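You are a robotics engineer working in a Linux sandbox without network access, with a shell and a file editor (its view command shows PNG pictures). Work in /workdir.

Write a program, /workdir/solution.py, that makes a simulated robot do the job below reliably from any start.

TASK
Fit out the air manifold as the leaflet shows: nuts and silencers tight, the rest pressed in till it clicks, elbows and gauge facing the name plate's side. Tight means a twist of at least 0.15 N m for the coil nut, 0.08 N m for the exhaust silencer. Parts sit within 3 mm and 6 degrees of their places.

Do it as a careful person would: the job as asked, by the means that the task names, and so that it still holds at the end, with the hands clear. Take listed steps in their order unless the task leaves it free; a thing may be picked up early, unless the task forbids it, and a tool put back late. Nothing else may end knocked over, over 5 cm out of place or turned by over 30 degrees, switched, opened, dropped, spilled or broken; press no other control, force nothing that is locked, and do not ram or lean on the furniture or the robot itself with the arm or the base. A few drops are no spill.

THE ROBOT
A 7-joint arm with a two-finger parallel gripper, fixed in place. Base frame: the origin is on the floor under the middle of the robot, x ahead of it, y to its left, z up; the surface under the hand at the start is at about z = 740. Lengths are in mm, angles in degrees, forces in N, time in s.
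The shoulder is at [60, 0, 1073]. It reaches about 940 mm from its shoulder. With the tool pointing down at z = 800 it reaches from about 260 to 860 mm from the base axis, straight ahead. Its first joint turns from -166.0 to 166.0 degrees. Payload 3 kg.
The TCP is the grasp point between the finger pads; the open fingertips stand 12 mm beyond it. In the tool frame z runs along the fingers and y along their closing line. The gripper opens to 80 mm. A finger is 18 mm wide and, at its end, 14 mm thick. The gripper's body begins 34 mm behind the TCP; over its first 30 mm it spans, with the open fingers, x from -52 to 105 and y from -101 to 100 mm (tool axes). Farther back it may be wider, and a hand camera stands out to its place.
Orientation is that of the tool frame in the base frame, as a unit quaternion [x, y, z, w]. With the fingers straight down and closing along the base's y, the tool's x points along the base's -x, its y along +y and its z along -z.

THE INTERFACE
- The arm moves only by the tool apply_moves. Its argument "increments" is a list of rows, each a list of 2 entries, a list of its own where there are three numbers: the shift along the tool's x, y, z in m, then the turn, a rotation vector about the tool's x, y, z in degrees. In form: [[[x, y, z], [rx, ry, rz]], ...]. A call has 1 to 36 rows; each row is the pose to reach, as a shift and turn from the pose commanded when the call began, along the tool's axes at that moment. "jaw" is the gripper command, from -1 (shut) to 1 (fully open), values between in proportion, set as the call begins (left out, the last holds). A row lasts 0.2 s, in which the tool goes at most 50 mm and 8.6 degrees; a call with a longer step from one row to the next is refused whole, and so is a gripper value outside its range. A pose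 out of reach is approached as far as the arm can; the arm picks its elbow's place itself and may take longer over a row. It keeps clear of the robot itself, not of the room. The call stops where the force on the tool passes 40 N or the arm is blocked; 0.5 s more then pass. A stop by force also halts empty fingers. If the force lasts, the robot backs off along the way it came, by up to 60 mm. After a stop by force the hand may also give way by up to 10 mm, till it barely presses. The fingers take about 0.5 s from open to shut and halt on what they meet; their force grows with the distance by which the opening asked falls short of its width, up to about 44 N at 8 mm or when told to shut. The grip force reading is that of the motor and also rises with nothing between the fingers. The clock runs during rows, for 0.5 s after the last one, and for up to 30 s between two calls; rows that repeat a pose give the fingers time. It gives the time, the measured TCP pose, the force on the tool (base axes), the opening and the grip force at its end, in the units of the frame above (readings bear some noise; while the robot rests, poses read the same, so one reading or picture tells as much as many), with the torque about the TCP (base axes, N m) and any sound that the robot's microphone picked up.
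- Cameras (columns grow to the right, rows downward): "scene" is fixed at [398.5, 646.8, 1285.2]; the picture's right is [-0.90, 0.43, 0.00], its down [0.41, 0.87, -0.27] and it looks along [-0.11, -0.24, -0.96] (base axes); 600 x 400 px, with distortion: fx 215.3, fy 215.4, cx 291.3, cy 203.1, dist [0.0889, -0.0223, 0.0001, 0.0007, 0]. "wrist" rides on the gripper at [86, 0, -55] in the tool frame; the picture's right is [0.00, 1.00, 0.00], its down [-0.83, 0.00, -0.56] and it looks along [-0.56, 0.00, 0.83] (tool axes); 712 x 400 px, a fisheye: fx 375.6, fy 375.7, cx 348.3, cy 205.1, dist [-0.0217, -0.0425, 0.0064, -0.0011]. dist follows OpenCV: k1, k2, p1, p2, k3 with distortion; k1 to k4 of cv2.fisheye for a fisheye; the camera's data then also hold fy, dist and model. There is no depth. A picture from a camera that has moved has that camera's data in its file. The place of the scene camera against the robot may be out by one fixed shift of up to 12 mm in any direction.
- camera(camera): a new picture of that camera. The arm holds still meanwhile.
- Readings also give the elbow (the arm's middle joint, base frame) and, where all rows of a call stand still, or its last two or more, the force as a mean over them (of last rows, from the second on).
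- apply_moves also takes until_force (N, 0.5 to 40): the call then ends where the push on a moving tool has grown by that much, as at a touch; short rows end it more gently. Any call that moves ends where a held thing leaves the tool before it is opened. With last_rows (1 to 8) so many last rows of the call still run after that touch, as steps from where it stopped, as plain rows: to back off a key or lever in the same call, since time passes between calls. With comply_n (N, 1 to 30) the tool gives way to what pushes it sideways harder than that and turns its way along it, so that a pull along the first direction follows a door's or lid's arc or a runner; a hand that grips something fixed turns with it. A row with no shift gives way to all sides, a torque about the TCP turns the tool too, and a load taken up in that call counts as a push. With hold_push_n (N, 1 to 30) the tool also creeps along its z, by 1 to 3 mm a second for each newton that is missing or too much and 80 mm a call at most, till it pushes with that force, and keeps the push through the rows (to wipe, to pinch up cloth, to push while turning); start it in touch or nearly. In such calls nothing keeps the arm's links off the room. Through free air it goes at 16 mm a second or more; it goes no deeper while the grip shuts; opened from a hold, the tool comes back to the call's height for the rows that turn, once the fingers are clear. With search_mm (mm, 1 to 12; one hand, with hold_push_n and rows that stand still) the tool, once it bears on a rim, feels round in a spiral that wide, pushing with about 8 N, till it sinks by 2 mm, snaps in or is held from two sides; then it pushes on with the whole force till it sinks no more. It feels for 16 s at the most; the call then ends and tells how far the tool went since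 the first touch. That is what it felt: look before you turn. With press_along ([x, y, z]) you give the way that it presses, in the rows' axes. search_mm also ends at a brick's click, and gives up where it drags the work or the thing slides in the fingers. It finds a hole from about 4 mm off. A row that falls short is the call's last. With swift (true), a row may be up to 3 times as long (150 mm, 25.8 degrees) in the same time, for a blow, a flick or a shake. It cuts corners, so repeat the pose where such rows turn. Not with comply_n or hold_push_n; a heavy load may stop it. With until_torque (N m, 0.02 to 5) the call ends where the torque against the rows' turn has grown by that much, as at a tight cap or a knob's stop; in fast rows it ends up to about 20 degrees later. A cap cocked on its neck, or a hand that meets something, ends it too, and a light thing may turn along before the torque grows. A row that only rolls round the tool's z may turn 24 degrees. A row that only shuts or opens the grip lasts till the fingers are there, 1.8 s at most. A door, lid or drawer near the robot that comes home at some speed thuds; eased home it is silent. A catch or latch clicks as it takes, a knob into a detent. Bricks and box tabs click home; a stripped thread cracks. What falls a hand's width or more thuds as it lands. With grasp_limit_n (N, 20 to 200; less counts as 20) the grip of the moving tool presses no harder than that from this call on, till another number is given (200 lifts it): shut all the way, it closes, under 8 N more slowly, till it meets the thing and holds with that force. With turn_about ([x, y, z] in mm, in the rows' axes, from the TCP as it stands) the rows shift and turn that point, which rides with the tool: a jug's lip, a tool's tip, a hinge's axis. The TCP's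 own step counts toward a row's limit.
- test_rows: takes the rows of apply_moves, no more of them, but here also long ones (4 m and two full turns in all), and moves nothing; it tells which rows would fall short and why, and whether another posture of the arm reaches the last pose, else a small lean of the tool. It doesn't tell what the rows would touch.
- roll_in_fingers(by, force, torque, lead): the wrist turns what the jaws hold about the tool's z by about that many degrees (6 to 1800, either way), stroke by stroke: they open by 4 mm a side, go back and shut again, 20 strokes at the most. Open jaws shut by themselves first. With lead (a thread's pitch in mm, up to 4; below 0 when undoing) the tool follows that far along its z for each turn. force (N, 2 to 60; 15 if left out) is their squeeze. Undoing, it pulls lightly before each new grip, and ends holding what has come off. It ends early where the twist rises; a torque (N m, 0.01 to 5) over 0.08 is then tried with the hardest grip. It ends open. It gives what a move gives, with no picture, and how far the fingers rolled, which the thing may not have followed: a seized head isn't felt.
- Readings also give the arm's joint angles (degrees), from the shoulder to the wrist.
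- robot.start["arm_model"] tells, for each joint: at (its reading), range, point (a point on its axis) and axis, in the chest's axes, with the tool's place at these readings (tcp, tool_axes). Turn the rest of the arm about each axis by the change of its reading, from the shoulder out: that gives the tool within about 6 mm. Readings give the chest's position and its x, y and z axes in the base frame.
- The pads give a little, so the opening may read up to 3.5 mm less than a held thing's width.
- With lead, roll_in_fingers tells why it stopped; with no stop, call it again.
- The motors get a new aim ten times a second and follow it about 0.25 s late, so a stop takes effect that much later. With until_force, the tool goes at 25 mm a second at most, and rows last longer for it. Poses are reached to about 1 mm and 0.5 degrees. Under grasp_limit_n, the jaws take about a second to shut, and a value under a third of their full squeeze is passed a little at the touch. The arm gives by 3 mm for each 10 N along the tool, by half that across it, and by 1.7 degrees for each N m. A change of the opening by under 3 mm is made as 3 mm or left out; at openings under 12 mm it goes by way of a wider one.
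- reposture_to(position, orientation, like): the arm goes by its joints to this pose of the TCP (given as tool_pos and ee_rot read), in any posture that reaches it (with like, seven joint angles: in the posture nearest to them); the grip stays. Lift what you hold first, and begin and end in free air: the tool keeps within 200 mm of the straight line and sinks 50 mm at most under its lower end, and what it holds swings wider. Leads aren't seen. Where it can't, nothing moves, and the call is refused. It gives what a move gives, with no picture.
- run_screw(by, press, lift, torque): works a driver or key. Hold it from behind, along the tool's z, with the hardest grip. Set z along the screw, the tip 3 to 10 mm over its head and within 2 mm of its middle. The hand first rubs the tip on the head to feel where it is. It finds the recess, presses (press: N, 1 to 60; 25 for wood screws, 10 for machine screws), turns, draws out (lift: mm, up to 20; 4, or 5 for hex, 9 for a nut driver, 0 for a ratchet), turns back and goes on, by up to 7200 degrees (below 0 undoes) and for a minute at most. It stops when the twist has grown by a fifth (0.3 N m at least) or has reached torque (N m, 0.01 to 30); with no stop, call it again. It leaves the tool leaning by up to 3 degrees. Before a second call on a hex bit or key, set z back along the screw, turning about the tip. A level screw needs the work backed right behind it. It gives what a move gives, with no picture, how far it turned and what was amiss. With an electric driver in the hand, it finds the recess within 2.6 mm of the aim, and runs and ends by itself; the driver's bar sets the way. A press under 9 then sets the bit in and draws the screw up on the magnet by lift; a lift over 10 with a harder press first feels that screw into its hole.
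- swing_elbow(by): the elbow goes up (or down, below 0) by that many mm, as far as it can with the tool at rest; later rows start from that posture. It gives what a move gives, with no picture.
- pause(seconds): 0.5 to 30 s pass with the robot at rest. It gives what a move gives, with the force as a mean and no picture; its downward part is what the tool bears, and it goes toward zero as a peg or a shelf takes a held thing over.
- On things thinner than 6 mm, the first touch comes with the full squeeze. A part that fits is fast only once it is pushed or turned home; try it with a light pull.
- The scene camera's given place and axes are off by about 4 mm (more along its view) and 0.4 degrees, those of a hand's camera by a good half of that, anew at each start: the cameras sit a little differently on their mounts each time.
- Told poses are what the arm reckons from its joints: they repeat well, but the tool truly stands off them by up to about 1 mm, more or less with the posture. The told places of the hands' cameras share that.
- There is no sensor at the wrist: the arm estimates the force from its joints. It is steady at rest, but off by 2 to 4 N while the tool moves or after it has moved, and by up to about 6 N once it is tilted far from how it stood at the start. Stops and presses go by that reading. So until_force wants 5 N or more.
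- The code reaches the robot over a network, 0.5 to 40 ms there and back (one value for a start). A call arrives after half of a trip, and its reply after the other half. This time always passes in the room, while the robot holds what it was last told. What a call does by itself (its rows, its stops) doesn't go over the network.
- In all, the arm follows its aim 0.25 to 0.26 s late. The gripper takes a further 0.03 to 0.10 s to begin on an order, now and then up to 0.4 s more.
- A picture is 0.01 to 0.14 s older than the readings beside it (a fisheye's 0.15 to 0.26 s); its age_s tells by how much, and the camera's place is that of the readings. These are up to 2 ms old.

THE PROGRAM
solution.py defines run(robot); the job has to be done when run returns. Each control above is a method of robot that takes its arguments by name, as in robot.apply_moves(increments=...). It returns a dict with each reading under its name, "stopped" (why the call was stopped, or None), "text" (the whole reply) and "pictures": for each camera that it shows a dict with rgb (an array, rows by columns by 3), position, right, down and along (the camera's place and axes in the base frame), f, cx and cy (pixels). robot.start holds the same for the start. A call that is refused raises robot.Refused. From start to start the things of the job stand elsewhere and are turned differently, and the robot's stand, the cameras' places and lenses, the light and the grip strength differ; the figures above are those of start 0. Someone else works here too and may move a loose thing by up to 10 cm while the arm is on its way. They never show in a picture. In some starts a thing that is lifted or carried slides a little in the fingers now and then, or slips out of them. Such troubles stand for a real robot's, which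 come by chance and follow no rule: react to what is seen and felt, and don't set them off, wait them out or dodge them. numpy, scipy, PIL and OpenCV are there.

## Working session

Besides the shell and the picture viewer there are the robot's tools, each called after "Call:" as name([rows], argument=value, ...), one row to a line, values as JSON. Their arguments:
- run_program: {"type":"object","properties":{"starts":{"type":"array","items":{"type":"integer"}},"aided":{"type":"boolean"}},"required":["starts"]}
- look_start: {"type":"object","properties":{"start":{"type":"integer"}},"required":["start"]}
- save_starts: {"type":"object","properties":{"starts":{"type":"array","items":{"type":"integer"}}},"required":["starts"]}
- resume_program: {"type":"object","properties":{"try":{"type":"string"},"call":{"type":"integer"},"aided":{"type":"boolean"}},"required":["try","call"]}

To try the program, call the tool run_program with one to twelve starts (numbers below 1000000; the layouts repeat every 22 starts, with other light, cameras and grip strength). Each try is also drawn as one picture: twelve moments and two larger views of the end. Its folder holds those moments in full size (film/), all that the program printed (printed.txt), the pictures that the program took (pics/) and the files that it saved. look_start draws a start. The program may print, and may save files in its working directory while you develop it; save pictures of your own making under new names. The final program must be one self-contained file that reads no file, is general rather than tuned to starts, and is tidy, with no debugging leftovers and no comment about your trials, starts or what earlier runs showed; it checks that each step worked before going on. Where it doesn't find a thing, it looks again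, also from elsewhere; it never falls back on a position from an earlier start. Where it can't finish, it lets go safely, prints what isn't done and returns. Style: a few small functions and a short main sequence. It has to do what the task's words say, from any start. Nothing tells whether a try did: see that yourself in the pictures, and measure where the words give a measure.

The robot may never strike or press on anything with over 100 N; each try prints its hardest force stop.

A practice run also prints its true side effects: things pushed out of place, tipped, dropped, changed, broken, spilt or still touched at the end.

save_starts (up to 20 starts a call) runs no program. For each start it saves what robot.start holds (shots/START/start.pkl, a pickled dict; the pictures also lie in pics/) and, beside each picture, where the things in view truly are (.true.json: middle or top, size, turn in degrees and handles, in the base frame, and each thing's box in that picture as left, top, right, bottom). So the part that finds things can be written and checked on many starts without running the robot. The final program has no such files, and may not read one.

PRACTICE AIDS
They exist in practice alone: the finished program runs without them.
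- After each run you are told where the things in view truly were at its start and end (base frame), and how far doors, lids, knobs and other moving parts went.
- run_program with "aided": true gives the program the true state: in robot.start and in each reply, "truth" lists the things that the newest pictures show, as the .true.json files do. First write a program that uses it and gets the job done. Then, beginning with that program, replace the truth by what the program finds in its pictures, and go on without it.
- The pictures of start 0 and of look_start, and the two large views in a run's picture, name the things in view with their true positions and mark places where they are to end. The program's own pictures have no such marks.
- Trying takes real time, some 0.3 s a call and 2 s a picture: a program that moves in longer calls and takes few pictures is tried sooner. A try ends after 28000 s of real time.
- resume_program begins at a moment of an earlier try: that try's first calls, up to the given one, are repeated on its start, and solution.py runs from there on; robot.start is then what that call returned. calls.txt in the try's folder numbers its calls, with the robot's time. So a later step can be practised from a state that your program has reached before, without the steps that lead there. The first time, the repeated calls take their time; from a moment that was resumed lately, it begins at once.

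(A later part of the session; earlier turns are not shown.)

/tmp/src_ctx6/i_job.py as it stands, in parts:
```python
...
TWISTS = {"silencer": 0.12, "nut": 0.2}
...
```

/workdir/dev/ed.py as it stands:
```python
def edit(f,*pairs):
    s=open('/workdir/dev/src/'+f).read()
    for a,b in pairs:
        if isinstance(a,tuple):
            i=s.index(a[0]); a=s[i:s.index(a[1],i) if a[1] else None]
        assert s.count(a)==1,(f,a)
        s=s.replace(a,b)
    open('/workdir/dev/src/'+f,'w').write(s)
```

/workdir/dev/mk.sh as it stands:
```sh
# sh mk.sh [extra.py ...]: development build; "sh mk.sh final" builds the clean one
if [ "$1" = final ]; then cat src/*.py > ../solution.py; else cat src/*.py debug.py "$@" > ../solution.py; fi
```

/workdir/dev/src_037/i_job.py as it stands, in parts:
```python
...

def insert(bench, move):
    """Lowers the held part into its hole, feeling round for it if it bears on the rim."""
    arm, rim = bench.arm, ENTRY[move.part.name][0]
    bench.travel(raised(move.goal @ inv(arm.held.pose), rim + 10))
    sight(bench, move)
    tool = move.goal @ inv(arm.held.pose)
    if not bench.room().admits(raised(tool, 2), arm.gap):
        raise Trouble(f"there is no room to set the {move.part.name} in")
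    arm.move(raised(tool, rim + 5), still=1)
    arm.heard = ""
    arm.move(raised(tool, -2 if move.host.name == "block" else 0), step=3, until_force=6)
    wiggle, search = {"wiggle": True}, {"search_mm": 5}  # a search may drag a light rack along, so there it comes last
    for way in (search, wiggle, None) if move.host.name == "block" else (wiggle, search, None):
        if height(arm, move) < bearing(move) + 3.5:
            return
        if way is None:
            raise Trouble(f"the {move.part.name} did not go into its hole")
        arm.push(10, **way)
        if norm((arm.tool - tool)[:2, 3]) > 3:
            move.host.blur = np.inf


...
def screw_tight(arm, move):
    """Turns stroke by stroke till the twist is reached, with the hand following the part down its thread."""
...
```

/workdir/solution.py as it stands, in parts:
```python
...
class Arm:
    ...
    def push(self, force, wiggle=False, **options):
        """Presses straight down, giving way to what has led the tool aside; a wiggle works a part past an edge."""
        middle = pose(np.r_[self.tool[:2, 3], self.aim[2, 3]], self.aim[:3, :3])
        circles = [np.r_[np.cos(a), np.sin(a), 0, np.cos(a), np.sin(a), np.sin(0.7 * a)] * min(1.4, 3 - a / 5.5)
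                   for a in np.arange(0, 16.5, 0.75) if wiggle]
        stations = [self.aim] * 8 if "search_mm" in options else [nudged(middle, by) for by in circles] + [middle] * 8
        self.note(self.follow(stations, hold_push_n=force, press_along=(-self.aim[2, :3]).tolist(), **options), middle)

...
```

```bash
cd /workdir/dev && cat x_thread.py && cat debug.py && cat src/g_plan.py && cat src/h_bench.py
```

```text
def run(robot):
    bench=restore(robot,'037_start133',111); arm=bench.arm; block=bench.scenery['block']
    seat=min((s for k,s in STEPS[:2]),key=lambda s:norm((block.pose@s-arm.tool)[:2,3]))
    T=arm.tool@arm.held.pose
    place=min((seat@turn(Z,a) for a in range(360)),key=lambda s:norm(block.pose@s-T))
    move=Move(0,arm.held,T,inv(arm.held.pose),15,block,place)
    sight(bench,move); tool=move.goal@inv(arm.held.pose)
    def tug():
        z=arm.tool[2,3]; arm.move(raised(arm.tool,3),step=1.5,still=1); r=arm.note(robot.pause(seconds=0.5),arm.aim)
        return round(arm.tool[2,3]-z,1),r['force']
    for way in (None, {'wiggle':True}, {'search_mm':3}):
        for off in ((3,0),(0,2.4),(-1.8,0),(1.8,0),(0,1.3),(0,-1.3),(0.8,0),(-0.8,0)):
            G=shift(*off)@tool
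            arm.move(raised(G,10),still=1); arm.move(raised(G,-2),step=3,until_force=6); h0=height(arm,move); t=_S['t']
            if way: arm.push(8,**way)
            t=_S['t']-t; h1=height(arm,move); at=(arm.tool-tool)[:2,3]
            print(way,off,'touch %.1f pushed %.1f'%(h0,h1),at,'t %.0f'%t,'tug',tug())
            for k in range(4):
                if arm.move(raised(arm.tool,6),step=2,until_force=6): break
                arm.move(raised(arm.tool,2)@turn(Z,-20))
            else: print('stuck'); return
            print('   unscrewed',k)


# ======== development logging ========
import pickle as _pk, time as _time
np.set_printoptions(precision=1,suppress=True,linewidth=220)
_S={'n':0,'t':0,'bench':None,'calls':0}
_note=Arm.note
def _log_note(self,reply,aim=None):
    _S['t']=reply.get('t',0); _S['calls']+=1
    extra=[l for l in reply.get('text','').split('\n') if l.split(':')[0] not in ('t','tool_pos','ee_rot','force','ft_torque','finger_gap','finger_force','joint angles','elbow','chest position','chest axes','mean force')]
    if _S['calls']>1: _LOG.write('%d t%.1f %s %s F%s gap %.1f q7 %.0f %s\n'%(_S['calls']-1,_S['t'],_sys._getframe(1).f_code.co_name+'<'+_sys._getframe(2).f_code.co_name+'<'+_sys._getframe(3).f_code.co_name,reply['tool_pos'],reply['force'],reply['finger_gap'],reply['joint angles'][6],' | '.join(extra)[:300])); _LOG.flush()
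    return _note(self,reply,aim)
import sys as _sys
_LOG=open('log.txt','w')
Arm.note=_log_note
_print=print
def print(*a,**k):
    _print(*a,**k); _LOG.write('## '+' '.join(map(str,a))+'\n'); _LOG.flush()
def log(*a): _LOG.write('## '+' '.join(map(str,a))+'\n'); _LOG.flush()
def _dump(b):
    d=lambda ts:[(t.name,t.pose,t.blur) for t in ts]
    return dict(scenery=d(b.scenery.values()),fitted=d(b.fitted),loose=d(b.loose),held=d([b.arm.held] if b.arm.held else []),fix=b.fix,tint=b.tint,gap=b.arm.gap,tool=b.arm.tool,joints=b.arm.joints,spots=b.spots,doubt=b.doubt)
def _picture(self):
    self.note(self.robot.pause(seconds=0.5), self.aim)
    o=self.robot.camera(camera='wrist'); _S['calls']+=1; n=_S['calls']-1
    who=_sys._getframe(2).f_code.co_name
    _pk.dump(dict(who=who,truth=o.get('truth'),state=_dump(_S['bench']),cam={k:v for k,v in o['pictures']['wrist'].items() if k!='rgb'}),open('v%04d.pkl'%n,'wb'))
    log('picture',n,who)
    return o['pictures']['wrist']
Arm.picture=_picture
_init=Bench.__init__
def _binit(self,arm): _init(self,arm); _S['bench']=self
Bench.__init__=_binit
_survey=Bench.survey
def _bsurvey(self,*a):
    _survey(self,*a); print('survey',_S['t'],'cpu',round(_time.process_time()),'fix',twist_between(np.eye(4),self.fix),'parts',len(self.loose),{k:sum(p.name==k for p in self.loose) for k in COUNTS if sum(p.name==k for p in self.loose)!=COUNTS[k]})
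    _pk.dump(_dump(self),open('survey.pkl','wb'))
Bench.survey=_bsurvey
_take=take
def take(bench,move):
    T=move.source@move.grasp; G=move.goal@move.grasp; lean=lambda T:round(np.degrees(np.arcsin(-T[2,0])))
    log('MOVE',move.part.name,move.part.centre(),'->',move.host.name,move.goal[:3,3],'w',move.width,'lean',lean(T),lean(G),'cost %.1f'%move.cost,'cpu',round(_time.process_time()))
    return _take(bench,move)
_fit=fit
def fit(views,thing,others,*a,**k):
    r=_fit(views,thing,others,*a,**k); who=_sys._getframe(1).f_code.co_name
    if who in('sight','seat_part','calibrate','<genexpr>'):
        tw=twist_between(thing.pose,r[0]); R=views[0].tool[:3,:3]; log('  fit',who,thing.name,'tool axes',R.T@tw[:3],R.T@tw[3:],'agree %.2f'%r[1])
    return r


_presence=presence
def presence(view,thing,others):
    r=_presence(view,thing,others); who=_sys._getframe(1).f_code.co_name
    if who not in('take_stock',): log('  presence',who,thing.name,np.round(r,2).tolist())
    return r
_make_out=make_out
def make_out(view,place,others,known=None):
    before=known and known.pose; r=_make_out(view,place,others,known)
    if known and _sys._getframe(2).f_code.co_name!='survey' and (r is not known or _sys._getframe(2).f_code.co_name=='take'):
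        log('  make_out',known.name,place,'->',('same',twist_between(before,r.pose)) if r is known else r and (r.name,r.centre(),r.pose[2,:3]))
    elif r and not known and _S['bench'].spots is not None and _sys._getframe(3).f_code.co_name!='survey': log('  found',r.name,r.centre(),r.pose[2,:3])
    return r
_run=run
def run(robot):
    try: _run(robot)
    finally:
        _pk.dump(_dump(_S['bench']),open('final.pkl','wb')); print('end t',_S['t'],'cpu',round(_time.process_time()),'calls',_S['calls'])
class _Spy:
    def __init__(s,robot): s._r=robot
    def __getattr__(s,k): return getattr(s._r,k)
    def reposture_to(s,**k):
        q0=_S['bench'].arm.joints
        try: r=s._r.reposture_to(**k)
        except s._r.Refused as e:
            P=np.array([links(q)[1][:3,3] for q in np.linspace(q0,k['like'],21)])
            log('REFUSED',q0,'->',np.array(k['like']),P[0],P[-1],'dip %.0f'%(min(P[0,2],P[-1,2])-P[:,2].min()),'off %.0f'%norm(P-np.linspace(P[0],P[-1],21),axis=1).max(),str(e)[:400]); raise
        if abs(np.subtract(r["joint angles"],k["like"])).max()>8 and abs(k["like"][1])>4: log('POSTURE',q0,'->',np.array(k['like']),'got',np.array(r['joint angles']))
        return r
_ainit=Arm.__init__
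Arm.__init__=lambda self,robot:_ainit(self,_Spy(robot))
# ---------------------------------------------------------------- planning

# Where a part may be pinched: the middle of the pads, the closing line, the width there, and a cost.
PINCHES = {
    "silencer": [((0, 0, 23), Y, 15, 0)],
    "coil": [((0, 0, 22), X, 28, 0), ((0, 0, 29), Y, 30, 2)],
    "nut": [((0, 0, 11), Y, 22.6, 0)],
    "plug": [((0, 0, 18), X, 26, 0), ((0, 2.5, 15), Y, 31, 5), ((0, 0, 9), Z, 34, 5)],
    "elbow": [((0, -3, 17), X, 14, 0), ((0, -8, 16), Y, 30, 5)],
    "cap": [((0, 0, 12), Y, 14, 0), ((0, 0, 16), Y, 14, 2)],
    "gauge": [((0, 0, 36), Y, 20, 0), ((0, 0, 33), X, 40.5, 5)],
}
# How far above the table a fingertip may end and still hold a lying part.
BITES = {"silencer": 6.5, "coil": 20, "nut": 7.5, "plug": 21, "elbow": 5.5, "cap": 5.5, "gauge": 15}
ROUND = ("silencer", "nut", "cap")
RACKS = {"silencer": ("rack", THREAD_HOLES), "plug": ("plug rack", PEG_HOLES), "elbow": ("rack", STEM_HOLES),
         "cap": ("rack", STEM_HOLES), "gauge": ("rack", STEM_HOLES)}
ROUTES = (("block",), ("rack", "block"), ("table", "block"), ("table", "rack", "block"))
ASIDE = ("aside",)
PLAY, RELEASE = 10, 5  # by how much the jaws are wider than a part as they come to it, and as they leave it
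TWISTS = {"silencer": 0.12, "nut": 0.22}  # in N m, half as much again as is asked for
STROKE = 80


@dataclass
class Move:
    """One pick and place: a part goes from `source` to a `place` on a host; `grasp` is the tool in its frame."""
    cost: float
    part: Thing
    source: np.ndarray
    grasp: np.ndarray
    width: float
    host: Thing
    place: np.ndarray

    @property
    def goal(self):
        return self.host.pose @ self.place

    def placed(self):
        return replace(self.part, pose=self.goal, blur=0, doubts=0, host=self.host)


def alike(kind, T):
    """The poses of a part that can't be told from T."""
    return [T @ turn(Z, yaw) for yaw in range(0, 360, 10)] if kind in ROUND and abs(T[2, 2]) > 0.9 else [T]


def free_spots(room, table, near):
    """A few open places on the table within easy reach."""
    spots = carry(table.pose, [(x, y, 0) for x in range(-500, 501, 20) for y in range(-270, 271, 20)])
    openness = np.minimum(room.distances(np.pad(spots, ((0, 0), (0, 1)))).min(0), 100)
    strays = np.maximum(abs(norm((spots - SHOULDER)[:, :2], axis=1) - 560) - 100, 0)
    chosen = []
    for k in np.argsort(0.08 * norm(spots - near, axis=1) + 0.4 * strays - openness):
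        if len(chosen) < 4 and openness[k] > 42 and all(norm(spots[k] - other) > 70 for other in chosen):
            chosen.append(spots[k])
    return chosen


def lowest_tip(tool, y):
    return carry(tool, [(-9, y, 12), (9, y, 12)])[:, 2].min()


def square_grips(part, leans):
    """Tool poses that pinch a part as listed, each with its cost, the part's pose that it counts on, and the width."""
    floor = part.corners()[:, 2].min()
    for source, (centre, axis, width, cost) in product(alike(part.name, part.pose), PINCHES[part.name]):
        closing = source[:3, :3] @ axis
        for side, lean in product((90, -90), leans) if abs(closing[2]) < 0.2 else ():
            tool = hand_pose(carry(source, centre), heading(closing) + side, lean) @ shift(z=-3)
            yield raised(tool, max(0, floor + 2 - lowest_tip(tool, 0))), cost + (lean / 60) ** 2, source, width


def skewed_grips(part):
    """Like square_grips, but from any side, tipped, or by an end; a part turns in such a grip, so it is only moved."""
    points = carry(part.pose, np.vstack([s.edges[:, 0] for s in part.solids]))
    middle, floor = points.mean(0), points[:, 2].min()
    skews = [*product((0, 6, -6, 12, -12, 20, -20), [0]), *product((0, 8, -8), (0.4, -0.4, 0.75, -0.75))]
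    for (tip, end), lean, azimuth, bite in product(skews, (0, -10, 10, -20, 20, -30, 30, -40, -50),
                                                   range(0, 360, 10), (0.45, 1)):
        along, across, _ = ((points - middle) @ turn(Z, azimuth)[:3, :3]).T
        reach = end * (along * np.sign(end)).max()
        swath = across[abs(along - reach) < (11 if end else 14)]
        width = np.ptp(swath) + abs(tip) / 4
        centre = carry(turn(Z, azimuth), (reach, swath.min() + np.ptp(swath) / 2, 0))
        tool = hand_pose(middle + centre, azimuth, lean) @ turn(X, tip) @ shift(z=-3)
        upper = max(lowest_tip(tool, width / 2), lowest_tip(tool, -width / 2))
        if width + PLAY < 80:
            cost = width / 10 + abs(tip) / 3 + 12 * abs(end) + 4 * bite + (lean / 60) ** 2
            yield raised(tool, floor + bite * BITES[part.name] - upper), cost, part.pose, width


def ways_aside(part):
    """How a part may be put aside: cost, side down, height. One that rests oddly is tipped, so that it falls over."""
    down = -part.pose[2, :3]
    if any(angle_between(down, np.array(rest)) < 10 for rest in RESTS[part.name][0]):
        return [(0, down, 0)]
    return [(10, down, 0)] + [(0, -(turn(X, 60) @ turn(Z, yaw) @ part.pose)[2, :3], 6) for yaw in range(0, 360, 60)]


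class Planner:
    """Finds how to get one part to its seat: straight, by standing it up in a rack, or by laying it elsewhere first."""

    def __init__(self, part, seat, room, scenery, whim):
        self.kind, self.room, self.whim = part.name, room, whim
        rack, holes = RACKS.get(self.kind, ("rack", ()))
        holes = [T for T in (scenery[rack].pose @ shift(*at) for at in holes)
                 if room.distances(np.array([[*T[:3, 3] + 20 * Z, 0]])).min() > 12]
        spots = free_spots(room, scenery["table"], part.centre())
        usual, rare = RESTS[self.kind]
        rests = usual + (rare[:2] if self.kind in ("coil", "gauge") else [])
        self.hosts = {**scenery, "rack": scenery[rack], "aside": scenery["table"]}
        self.goals = {
            "block": [(0, T) for T in alike(self.kind, seat)],
            "rack": [(0, T @ turn(Z, yaw)) for T in holes for yaw in range(0, 360, 15)],
            "table": [(drop / 2, raised(resting(self.kind, rest, yaw, spot).pose, drop))
                      for spot, rest, yaw, drop in product(spots, rests, range(0, 360, 30), (0, 12))],
            "aside": [(cost, raised(resting(self.kind, down, yaw, spot).pose, drop))
                      for spot, (cost, down, drop), yaw in product(spots, ways_aside(part), range(0, 360, 30))],
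        }

    def grasps(self, part, stage):
        """The ways to grip a part for a stage: cost, the part's pose, grasp, width, and the goals that it serves."""
        upright = stage == "block" and self.kind != "coil"
        steepness = 0.995 if upright else 0.85 if stage == "block" else 0.33
        grips = skewed_grips(part) if stage == "aside" else square_grips(part, (0,) if upright else range(-60, 31, 5))
        ups = np.reshape([goal[2, :3] for _, goal in self.goals[stage]], (-1, 3))
        for tool, cost, source, width in grips:
            grasp = inv(source) @ tool
            serves = (ups @ grasp[:3, 2] < -steepness) & (abs(ups @ grasp[:3, 1]) < 0.4)
            if serves.any() and np.isfinite(self.room.cost(tool, width + PLAY)):
                yield cost + self.room.cost(tool, width + PLAY), source, grasp, width, serves

    def placing(self, tool, width, stage):
        """The cost of setting the part down from a tool pose, and of turning it there if it is screwed."""
        if stage == "block" and self.kind in TWISTS:
            return max(self.room.cost(tool @ turn(Z, angle), width + PLAY) for angle in range(-20, STROKE + 21, 20))
        return self.room.cost(tool, width + RELEASE)

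    def moves(self, part, stage):
        """The best move to each goal of a stage, the cheapest first."""
        grasps, moves, host = {}, [], self.hosts[stage]
        for grasp in sorted(islice(self.grasps(part, stage), 400), key=first):
            grasps.setdefault((grasp[2].round(1) + 0.0).tobytes(), grasp)
        for k, (extra, goal) in enumerate(self.goals[stage]):
            options = (Move(cost + extra + self.placing(goal @ grasp, width, stage) + self.whim(),
                            part, source, grasp, width, host, inv(host.pose) @ goal)
                       for cost, source, grasp, width, serves in grasps.values() if serves[k])
            moves += sorted(islice((move for move in options if np.isfinite(move.cost)), 4), key=cost_of)[:1]
        return sorted(moves, key=cost_of)

    def first_move(self, part, route):
        """The move that begins a route, if all of the route can be done."""
        return next((move for move in self.moves(part, route[0])[:60]
                     if len(route) == 1 or self.first_move(part.at(move.goal), route[1:])), None)


# ---------------------------------------------------------------- knowing the bench

SLABS = {"block": ((268, 84), 34), "rack": ((220, 130), 20), "plug rack": ((190, 50), 16)}
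USUAL_TINT = (0.22, 0.055)


def sweep(arm, offset):
    """Pictures of the whole table from high up, along two arcs."""
    pictures = []
    arm.move(raised(arm.aim, max(980 - arm.aim[2, 3], 0)))
    for radius, lean, azimuths in ((400, -20, range(107, -54, -32)), (560, 0, range(-48, 109, 26))):
        for azimuth in np.add(azimuths, offset):
            tool = hand_pose(carry(pose(SHOULDER) @ turn(Z, azimuth), (radius, 0, 30)), azimuth, lean)
            arm.swing(posture(tool @ pose(-MOUNT[:3, 3])))
            pictures.append(arm.picture())
    return pictures


def table_tint(views):
    """The table's tint in this light: the most common one near the usual, at the range where the table lies."""
    ring = np.array([carry(turn(Z, azimuth), (x, 0, TABLE_TOP))
                     for azimuth in range(-50, 111) for x in range(380, 640, 8)])
    seen = [sample(view.rgb, view.project(ring)[None])[0][view.shows(view.project(ring))] for view in views]
    return table_shade(np.vstack(seen), USUAL_TINT, (0.12, 0.1, 0.08, 0.06, 0.05, 0.04, 0.04, 0.04))[:2]


def find_table(views):
    """The table, with its y pointing away from the robot, and the room that the leaflet takes on it."""
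    table, sheet = (Thing(name, SCENERY[name], np.eye(4)) for name in ("table", "leaflet"))
    table.pose = find_slab(views, table, (1200, 700), TABLE_TOP, [])
    table.pose = table.pose @ turn(Z, 180 * (table.pose[:2, 1] @ table.pose[:2, 3] < 0))
    table.pose, _ = fit(views, table, [], (20, 20, 0.01, 0.01, 0.01, 2), (12, 8, 5, 3))
    sheet.pose = find_leaflet(views, table)
    sheet.pose, agreement = fit(views, sheet, [], (10, 10, 0.01, 0.01, 0.01, 3), (8, 5, 3))
    if agreement < 0.1:
        raise Trouble("the leaflet was not found")
    return {"table": table, "leaflet": replace(sheet, solids=SCENERY["leaflet's room"])}


def find_fixture(views, name, scenery):
    """The rough pose of the block or a rack, by its colour."""
    slab, (size, height) = Thing(name, SCENERY[name], np.eye(4)), SLABS[name]
    others = [thing for thing in scenery.values() if thing.name not in (name, "table")]
    return find_slab(views, slab, size, TABLE_TOP + height, others, scenery["table"])


def fit_fixture(views, slab, rough, others, fix=None):
    """The exact pose of the block or a rack; it keeps its way round unless its holes tell otherwise."""
    same = 180 * (rough[:, 0] @ slab.pose[:, 0] < 0)
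    kept, turned = (fit(views, slab.at(rough @ turn(Z, yaw)), others, (5, 5, 0.01, 0.01, 0.01, 3), (16, 10, 5, 3, 2),
                        fix=fix) for yaw in (same, same + 180))
    T, agreement = turned if turned[1] > kept[1] + 0.04 else kept
    if agreement < 0.3:
        raise Trouble(f"the {slab.name} was not found")
    return T


class Bench:
    """What is known of the things on the table, and the ways to look at them and to move among them."""

    def __init__(self, arm):
        self.arm, self.fix, self.tint = arm, np.eye(4), None
        self.scenery, self.fitted, self.loose = {}, [], []
        self.spots = self.doubt = None  # places on the table, and how badly each needs a look
        self.chance = np.random.default_rng(0)

    def things(self, but=None):
        """All that is known, leaving out one thing and what stands in its holes."""
        known = [*self.scenery.values(), *self.fitted, *self.loose]
        return [thing for thing in known if not but or but not in (thing, thing.host)]

    def room(self, but=None):
        return Room(self.things(but) + [Thing("room", SURROUNDINGS, self.scenery["table"].pose)])

    def travel(self, goal, opening=None):
        """Lifts the hand clear, sets the jaws, swings it over and lowers it to a pose."""
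        arm, room, joints, wary = self.arm, self.room(), posture(goal), False
        if joints is None:
            raise Trouble("a place is out of reach")
        for _ in range(8):
            way = room.way(arm.joints, joints, opening or arm.gap, arm.held and arm.held.corners(), wary)
            if way[0] is not arm.joints:
                self.go_straight(raised(arm.aim, links(way[0])[1][2, 3] - arm.aim[2, 3]), step=20)
                continue
            if opening and abs(opening - arm.gap) > 3:
                arm.grip(opening)
            if all(arm.swing(q) for q in way[1:]):
                return self.go_straight(goal, step=10, until_force=10)
            wary = True
        raise Trouble("the arm could not be swung over")

    def go_straight(self, goal, **options):
        if norm(twist_between(self.arm.aim, goal)) > 1 and not self.arm.move(goal, **options):
            raise Trouble("the hand met something")

    def look(self):
        return View(self.arm.picture(), self.arm.gap, self.fix, self.tint)

    def look_down_at(self, place, distance=200, azimuth=None, slant=4):
        """A picture of a place from above, if wished with the camera looking towards an azimuth and at a slant."""
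        room, options = self.room(), []
        for az, lean, far in product(range(0, 360, 20), (-34, -20, -5, 10), (0, 50, 100)):
            tool = hand_pose(place, az, lean) @ pose(-MOUNT[:3, 3] - (distance + far) * MOUNT[:3, 2])
            wish = 0 if azimuth is None else (wrapped(az - azimuth) / 30) ** 2
            q = posture(tool)
            if q is not None:
                options.append((strain(q) + wish + ((lean + 34 - slant) / 25) ** 2 + far / 25, tool, q))
        for _, tool, q in sorted(options, key=first):
            if room.is_open(q, 80, margin=22):
                self.travel(tool, 80)
                return self.look()
        raise Trouble("a place can't be looked at")

    def survey(self, offset):
        """Finds the scenery and the parts."""
        pictures = sweep(self.arm, offset)
        self.tint = table_tint([View(picture, self.arm.gap, self.fix, USUAL_TINT) for picture in pictures])
        views = [View(picture, self.arm.gap, self.fix, self.tint) for picture in pictures]
        self.scenery = find_table(views)
        for name in SLABS:
            self.scenery[name] = Thing(name, SCENERY[name], find_fixture(views, name, self.scenery))
        views = self.calibrate(views)
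        views = [self.locate("rack"), self.locate("plug rack")] + views
        spots = carry(self.scenery["table"].pose, list(product(range(-560, 561, 35), range(-315, 316, 35), [10])))
        free = self.room().distances(np.pad(spots + 40 * Z, ((0, 0), (0, 1)))).min(0) > 0
        self.spots = spots[free & (norm(spots - SHOULDER, axis=1) < 1020)]
        self.doubt = np.ones(len(self.spots))
        for view in views:
            self.take_stock(view)
        self.search(12)

    def calibrate(self, views):
        """Looks at the block from all sides, and fits both its pose and the camera's seat; gives all views so far."""
        block = self.scenery["block"]
        close = [self.look_down_at(carry(block.pose, (x, 0, 0)), 170, heading(block.pose[:, 0]) + yaw)
                 for x, yaw in ((-60, 0), (0, 90), (60, 180), (0, 270))]
        block.pose = fit_fixture(close, block, find_fixture(close, "block", self.scenery), self.things(block), self.fix)
        block.pose, _ = fit(close + views, block, self.things(block), (3, 3, 0.3, 0.02, 0.02, 1), (12, 6, 3, 2, 2),
                            fix=self.fix)
        self.fix = inv(close[0].told) @ close[0].camera
        return close + views

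    def locate(self, name):
        """Fits the pose of a rack or the block in a picture from above, which it gives."""
        slab = self.scenery[name]
        view = self.look_down_at(slab.pose[:3, 3], 230)
        rough = find_fixture([view], name, self.scenery)
        self.shift_fixture(slab, fit_fixture([view], slab.joined(self.riders(slab)), rough, self.things(slab)))
        slab.blur = 0
        return view

    def riders(self, slab):
        return [part for part in self.fitted + self.loose if part.host is slab]

    def shift_fixture(self, slab, T):
        for part in self.riders(slab):
            part.pose = T @ inv(slab.pose) @ part.pose
        slab.pose = T

    def suspect(self, place):
        """Notes that a part may lie unseen about a place."""
        self.doubt += 3 * np.exp(-(norm((self.spots - place)[:, :2], axis=1) / 130) ** 2)

    def take_stock(self, view, target=None):
        """Brings the loose parts up to date with a picture: drops those that are gone, adds new and clearer ones."""
        for part in list(self.loose):
            gain, share = presence(view, part, self.things(part))
            blur = blur_of(view, part, share)
            if part is target or share > 0.6 and (blur < 0.8 * part.blur or blur < 450 and gain < 0.4):
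                self.loose.remove(part)
                floor = part.centre()
                floor[2] = max(floor[2] - trace(floor, self.scenery.values(), -Z)[0], TABLE_TOP)
                self.loose += filter(None, [make_out(view, floor, self.things(), part)])
                if part not in self.loose:
                    self.suspect(floor)
        self.loose += find_parts(view, self.things())
        ranges = norm(self.spots - view.eye, axis=1)
        seen = view.shows(view.project(self.spots))
        seen &= view.trace(self.things(), (self.spots - view.eye) / ranges[:, None])[0] > ranges - 45
        self.doubt[seen] = np.minimum(self.doubt, (ranges / 550) ** 2)[seen]

    def missing(self):
        return COUNTS - Counter(part.name for part in self.fitted + self.loose)

    def search(self, looks):
        """Looks where a look is most needed, till all the parts are known."""
        for _ in range(looks):
            if not self.missing():
                return
            nearness = np.exp(-(norm(self.spots[:, None] - self.spots, axis=2) / 70) ** 2)
            k = np.argmax(nearness @ self.doubt ** 2)
            self.doubt = self.doubt * (1 - 0.8 * nearness[k]) + 0.02
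            self.take_stock(self.look_down_at(self.spots[k], 230, self.chance.uniform(0, 360)))
```

```bash
cd /workdir && cat runs/039*/printed.txt | cut -c1-200; for r in 134 137 140; do echo == $r; grep -n "Trying" runs/037_start$r/log.txt; done
```

```text
None (3, 0) touch 3.6 pushed 3.6 [1.4 0.4] t 0 tug (np.float64(3.2), [-0.7, -1.1, 0.5])
   unscrewed 0
None (0, 2.4) touch 4.5 pushed 4.5 [1.8 0.8] t 0 tug (np.float64(3.0), [1.3, -0.2, 1.0])
   unscrewed 0
None (-1.8, 0) touch 5.8 pushed 5.8 [-1.7  1.1] t 0 tug (np.float64(3.1), [0.4, -0.2, 0.1])
   unscrewed 0
None (1.8, 0) touch 5.0 pushed 5.0 [1.6 0.6] t 0 tug (np.float64(3.2), [1.0, -0.5, 0.6])
   unscrewed 0
None (0, 1.3) touch 5.8 pushed 5.8 [0.1 0.8] t 0 tug (np.float64(3.5), [0.1, -0.7, -0.5])
   unscrewed 0
None (0, -1.3) touch 6.2 pushed 6.2 [ 0.  -1.3] t 0 tug (np.float64(3.5), [-0.1, -1.1, 1.3])
   unscrewed 0
None (0.8, 0) touch 6.0 pushed 6.0 [0.8 0.8] t 0 tug (np.float64(2.7), [0.9, -1.6, 1.6])
   unscrewed 0
None (-0.8, 0) touch 6.1 pushed 6.1 [-0.8 -0.9] t 0 tug (np.float64(3.2), [1.0, -0.5, -0.4])
   unscrewed 0
{'wiggle': True} (3, 0) touch 6.3 pushed 6.0 [3.3 0.5] t 6 tug (np.float64(0.1), [0.2, -2.0, 4.9])
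   unscrewed 0
{'wiggle': True} (0, 2.4) touch 5.4 pushed 4.0 [0.4 1.2] t 6 tug (np.float64(0.0), [2.4, -2.1, 3.7])
   unscrewed 2
{'wiggle': True} (-1.8, 0) touch 4.8 pushed 3.6 [-0.8  1.5] t 6 tug (np.float64(0.0), [1.2, -1.8, 4.3])
   unscrewed 1
{'wiggle': True} (1.8, 0) touch 5.9 pushed 5.3 [ 2.2 -0.1] t 6 tug (np.float64(0.0), [-0.7, -0.3, 4.8])
   unscrewed 0
{'wiggle': True} (0, 1.3) touch 4.3 pushed 3.6 [-0.3  1.3] t 6 tug (np.float64(0.0), [1.7, -1.3, 3.3])
   unscrewed 1
{'wiggle': True} (0, -1.3) touch 5.0 pushed 3.4 [0.6 0.8] t 6 tug (np.float64(0.0), [4.5, 2.2, 1.8])
   unscrewed 1
{'wiggle': True} (0.8, 0) touch 5.4 pushed 3.3 [ 2.2 -0.5] t 6 tug (np.float64(0.0), [4.3, 1.8, 0.8])
   unscrewed 1
{'wiggle': True} (-0.8, 0) touch 4.7 pushed 3.7 [-1.5 -0.9] t 6 tug (np.float64(0.0), [-0.7, -0.6, 3.6])
   unscrewed 1
{'search_mm': 3} (3, 0) touch 4.8 pushed 4.3 [-0.5 -1.2] t 7 tug (np.float64(2.7), [1.0, -0.2, 1.4])
   unscrewed 0
{'search_mm': 3} (0, 2.4) touch 5.5 pushed 4.4 [ 0.1 -0.7] t 7 tug (np.float64(2.2), [1.6, -0.7, 0.8])
   unscrewed 0
{'search_mm': 3} (-1.8, 0) touch 5.5 pushed 2.3 [-6.1  0.9] t 11 tug (np.float64(2.9), [1.6, 0.2, 0.9])
   unscrewed 0
{'search_mm': 3} (1.8, 0) touch 3.7 pushed 3.4 [-0.3  3.1] t 17 tug (np.float64(0.0), [0.3, -1.8, 3.8])
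   unscrewed 0
{'search_mm': 3} (0, 1.3) touch 3.6 pushed 2.1 [-5.4  0.8] t 11 tug (np.float64(2.8), [0.4, -0.2, 0.7])
   unscrewed 0
{'search_mm': 3} (0, -1.3) touch 3.4 pushed 1.9 [-4.5  0.4] t 8 tug (np.float64(3.1), [-1.2, -1.7, 0.4])
   unscrewed 0
{'search_mm': 3} (0.8, 0) touch 3.2 pushed 2.2 [-3.8  0.4] t 7 tug (np.float64(2.7), [0.7, -2.1, 0.4])
   unscrewed 0
{'search_mm': 3} (-0.8, 0) touch 3.3 pushed 2.3 [-4.3 -0.8] t 7 tug (np.float64(2.8), [0.0, -2.1, 0.7])
   unscrewed 0
== 134
153:## Trying again: the silencer did not take its thread.
854:## Trying again: the plug slipped out of the fingers.
== 137
272:## Trying again: the silencer did not take its thread.
467:## Trying again: the nut slipped out of the fingers.
876:## Trying again: the plug slipped out of the fingers.
920:## Trying again: the plug slipped out of the fingers.
== 140
114:## Trying again: the silencer slipped out of the fingers.
147:## Trying again: the silencer does not lie as it did.
173:## Trying again: the silencer did not take its thread.
844:## Trying again: the plug slipped out of the fingers.
```

```bash
cd /workdir && for r in 134 140; do echo == $r; n=$(grep -n "silencer did not take" runs/037_start$r/log.txt | head -1 | cut -d: -f1); sed -n "$((n-14)),$((n+1))p" runs/037_start$r/log.txt | cut -c1-260; done
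```

```text
== 134
116 t239.0 move<go_straight<travel [588.6, 1.9, 815.2] F[1.0, -1.1, -0.3] gap 14.1 q7 -143 joints allow a turn about the tool's z of: [300.0, -110.0]
117 t240.0 _picture<look<sight [588.5, 2.0, 815.4] F[0.9, -1.2, -0.4] gap 14.1 q7 -143 
## picture 118 sight
##   fit sight silencer tool axes [ 0.2 -0.5 -0.7] [-0.3 -0.1  0. ] agree 0.65
##   fit sight silencer tool axes [ 0.2 -0.5 -0.9] [-0.3 -1.5  0. ] agree 0.66
##   fit sight silencer tool axes [-3.5 -0.  -0.1] [-0.  -8.1 -0.1] agree 0.24
##   fit sight silencer tool axes [ 0.5 -0.5  2.7] [-0.2 -2.4  0. ] agree 0.65
##   fit sight silencer tool axes [ 0.2 -0.6  0.3] [ 0.1 -0.1 -0.2] agree 0.20
##   fit sight block tool axes [-0.1  0.2  0.4] [-0.   0.  -0.1] agree 0.46
119 t241.1 move<insert<seat_part [587.7, 2.1, 809.4] F[1.6, -0.9, -0.2] gap 14.1 q7 -143 joints allow a turn about the tool's z of: [300.0, -110.0]
120 t242.6 move<insert<seat_part [588.3, 2.0, 803.5] F[1.4, -1.1, 1.0] gap 14.1 q7 -143 joints allow a turn about the tool's z of: [300.0, -110.0] | stopped in row 5: the force on the tool changed by as much as was asked; the commanded pose now lies on the row
121 t249.8 screw_tight<seat_part<fit_part [587.2, 3.2, 803.4] F[0.9, -2.2, 0.7] gap 22.8 q7 -67 fingers rolled: 80.0 | strokes: 2
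122 t252.5 move<screw_tight<seat_part [587.7, 3.0, 803.1] F[0.5, -1.3, 0.8] gap 22.8 q7 -134 joints allow a turn about the tool's z of: [300.0, -110.0]
123 t254.5 screw_tight<seat_part<fit_part [587.7, 2.7, 803.0] F[1.4, -3.3, 0.1] gap 0.0 q7 -134 fingers rolled: 0.0 | strokes: 0 | stopped: the jaws are shut, and hold nothing
## Trying again: the silencer did not take its thread.
124 t256.1 move<go_straight<travel [588.1, 2.8, 849.9] F[0.1, -3.1, -1.6] gap 0.0 q7 -136 joints allow a turn about the tool's z of: [300.0, -110.0]
== 140
130 t291.3 move<go_straight<travel [229.8, 447.4, 814.9] F[-1.5, 1.0, 1.4] gap 13.9 q7 -148 joints allow a turn about the tool's z of: [300.0, -100.0]
131 t292.4 _picture<look<sight [229.7, 447.3, 815.0] F[-1.4, 0.9, 1.3] gap 13.9 q7 -148 
## picture 132 sight
##   fit sight silencer tool axes [-0.   0.5 -0.5] [ 0.  -0.   0.1] agree 0.22
##   fit sight silencer tool axes [0.3 0.5 0.1] [-0.1  5.   0.1] agree 0.22
##   fit sight silencer tool axes [-0.1 -0.3 -0.2] [ 0.  -2.5  0. ] agree 0.20
##   fit sight silencer tool axes [2.9 0.  0.6] [ 0.1  1.3 -0. ] agree 0.25
##   fit sight silencer tool axes [ 1.8 -0.3  1. ] [-0.1  7.1  0.1] agree 0.18
##   fit sight block tool axes [ 0.1  0.3 -0.3] [-0. -0.  0.] agree 0.47
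133 t293.5 move<insert<seat_part [229.5, 447.3, 809.9] F[0.0, 2.0, 0.1] gap 13.9 q7 -148 joints allow a turn about the tool's z of: [300.0, -100.0]
134 t294.9 move<insert<seat_part [229.5, 447.8, 804.1] F[-0.2, 0.4, 1.9] gap 13.9 q7 -148 joints allow a turn about the tool's z of: [300.0, -100.0] | stopped in row 5: the force on the tool changed by as much as was asked; the commanded pose now lies on the r
135 t301.5 screw_tight<seat_part<fit_part [229.7, 448.2, 804.1] F[-1.1, 1.1, 0.7] gap 22.8 q7 -68 fingers rolled: 80.0 | strokes: 2
136 t304.0 move<screw_tight<seat_part [230.5, 447.0, 803.1] F[-0.3, 2.9, -0.3] gap 22.8 q7 -135 joints allow a turn about the tool's z of: [300.0, -100.0]
137 t306.0 screw_tight<seat_part<fit_part [230.5, 447.0, 803.2] F[-0.4, 2.9, -0.3] gap 0.0 q7 -135 fingers rolled: 0.0 | strokes: 0 | stopped: the jaws are shut, and hold nothing
## Trying again: the silencer did not take its thread.
138 t307.7 move<go_straight<travel [230.1, 446.6, 853.5] F[-1.4, 0.5, 1.5] gap 0.0 q7 -141 joints allow a turn about the tool's z of: [300.0, -100.0]
```

```bash
cd /workdir/dev && python3 - <<'E'
from ed import edit
edit('i_job.py',('''        insert(bench, move)
    if kind in TWISTS:
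        screw_tight(arm, move)
''','''        insert(bench, move)
        if kind == "silencer":  # it is top-heavy, so its thread has to catch before the jaws first open
            arm.push(8, wiggle=True)
    if kind in TWISTS:
        screw_tight(arm, move)
'''))
E
sh mk.sh && python3 -c "import ast;ast.parse(open('../solution.py').read())"
```

```text
(no output)
```

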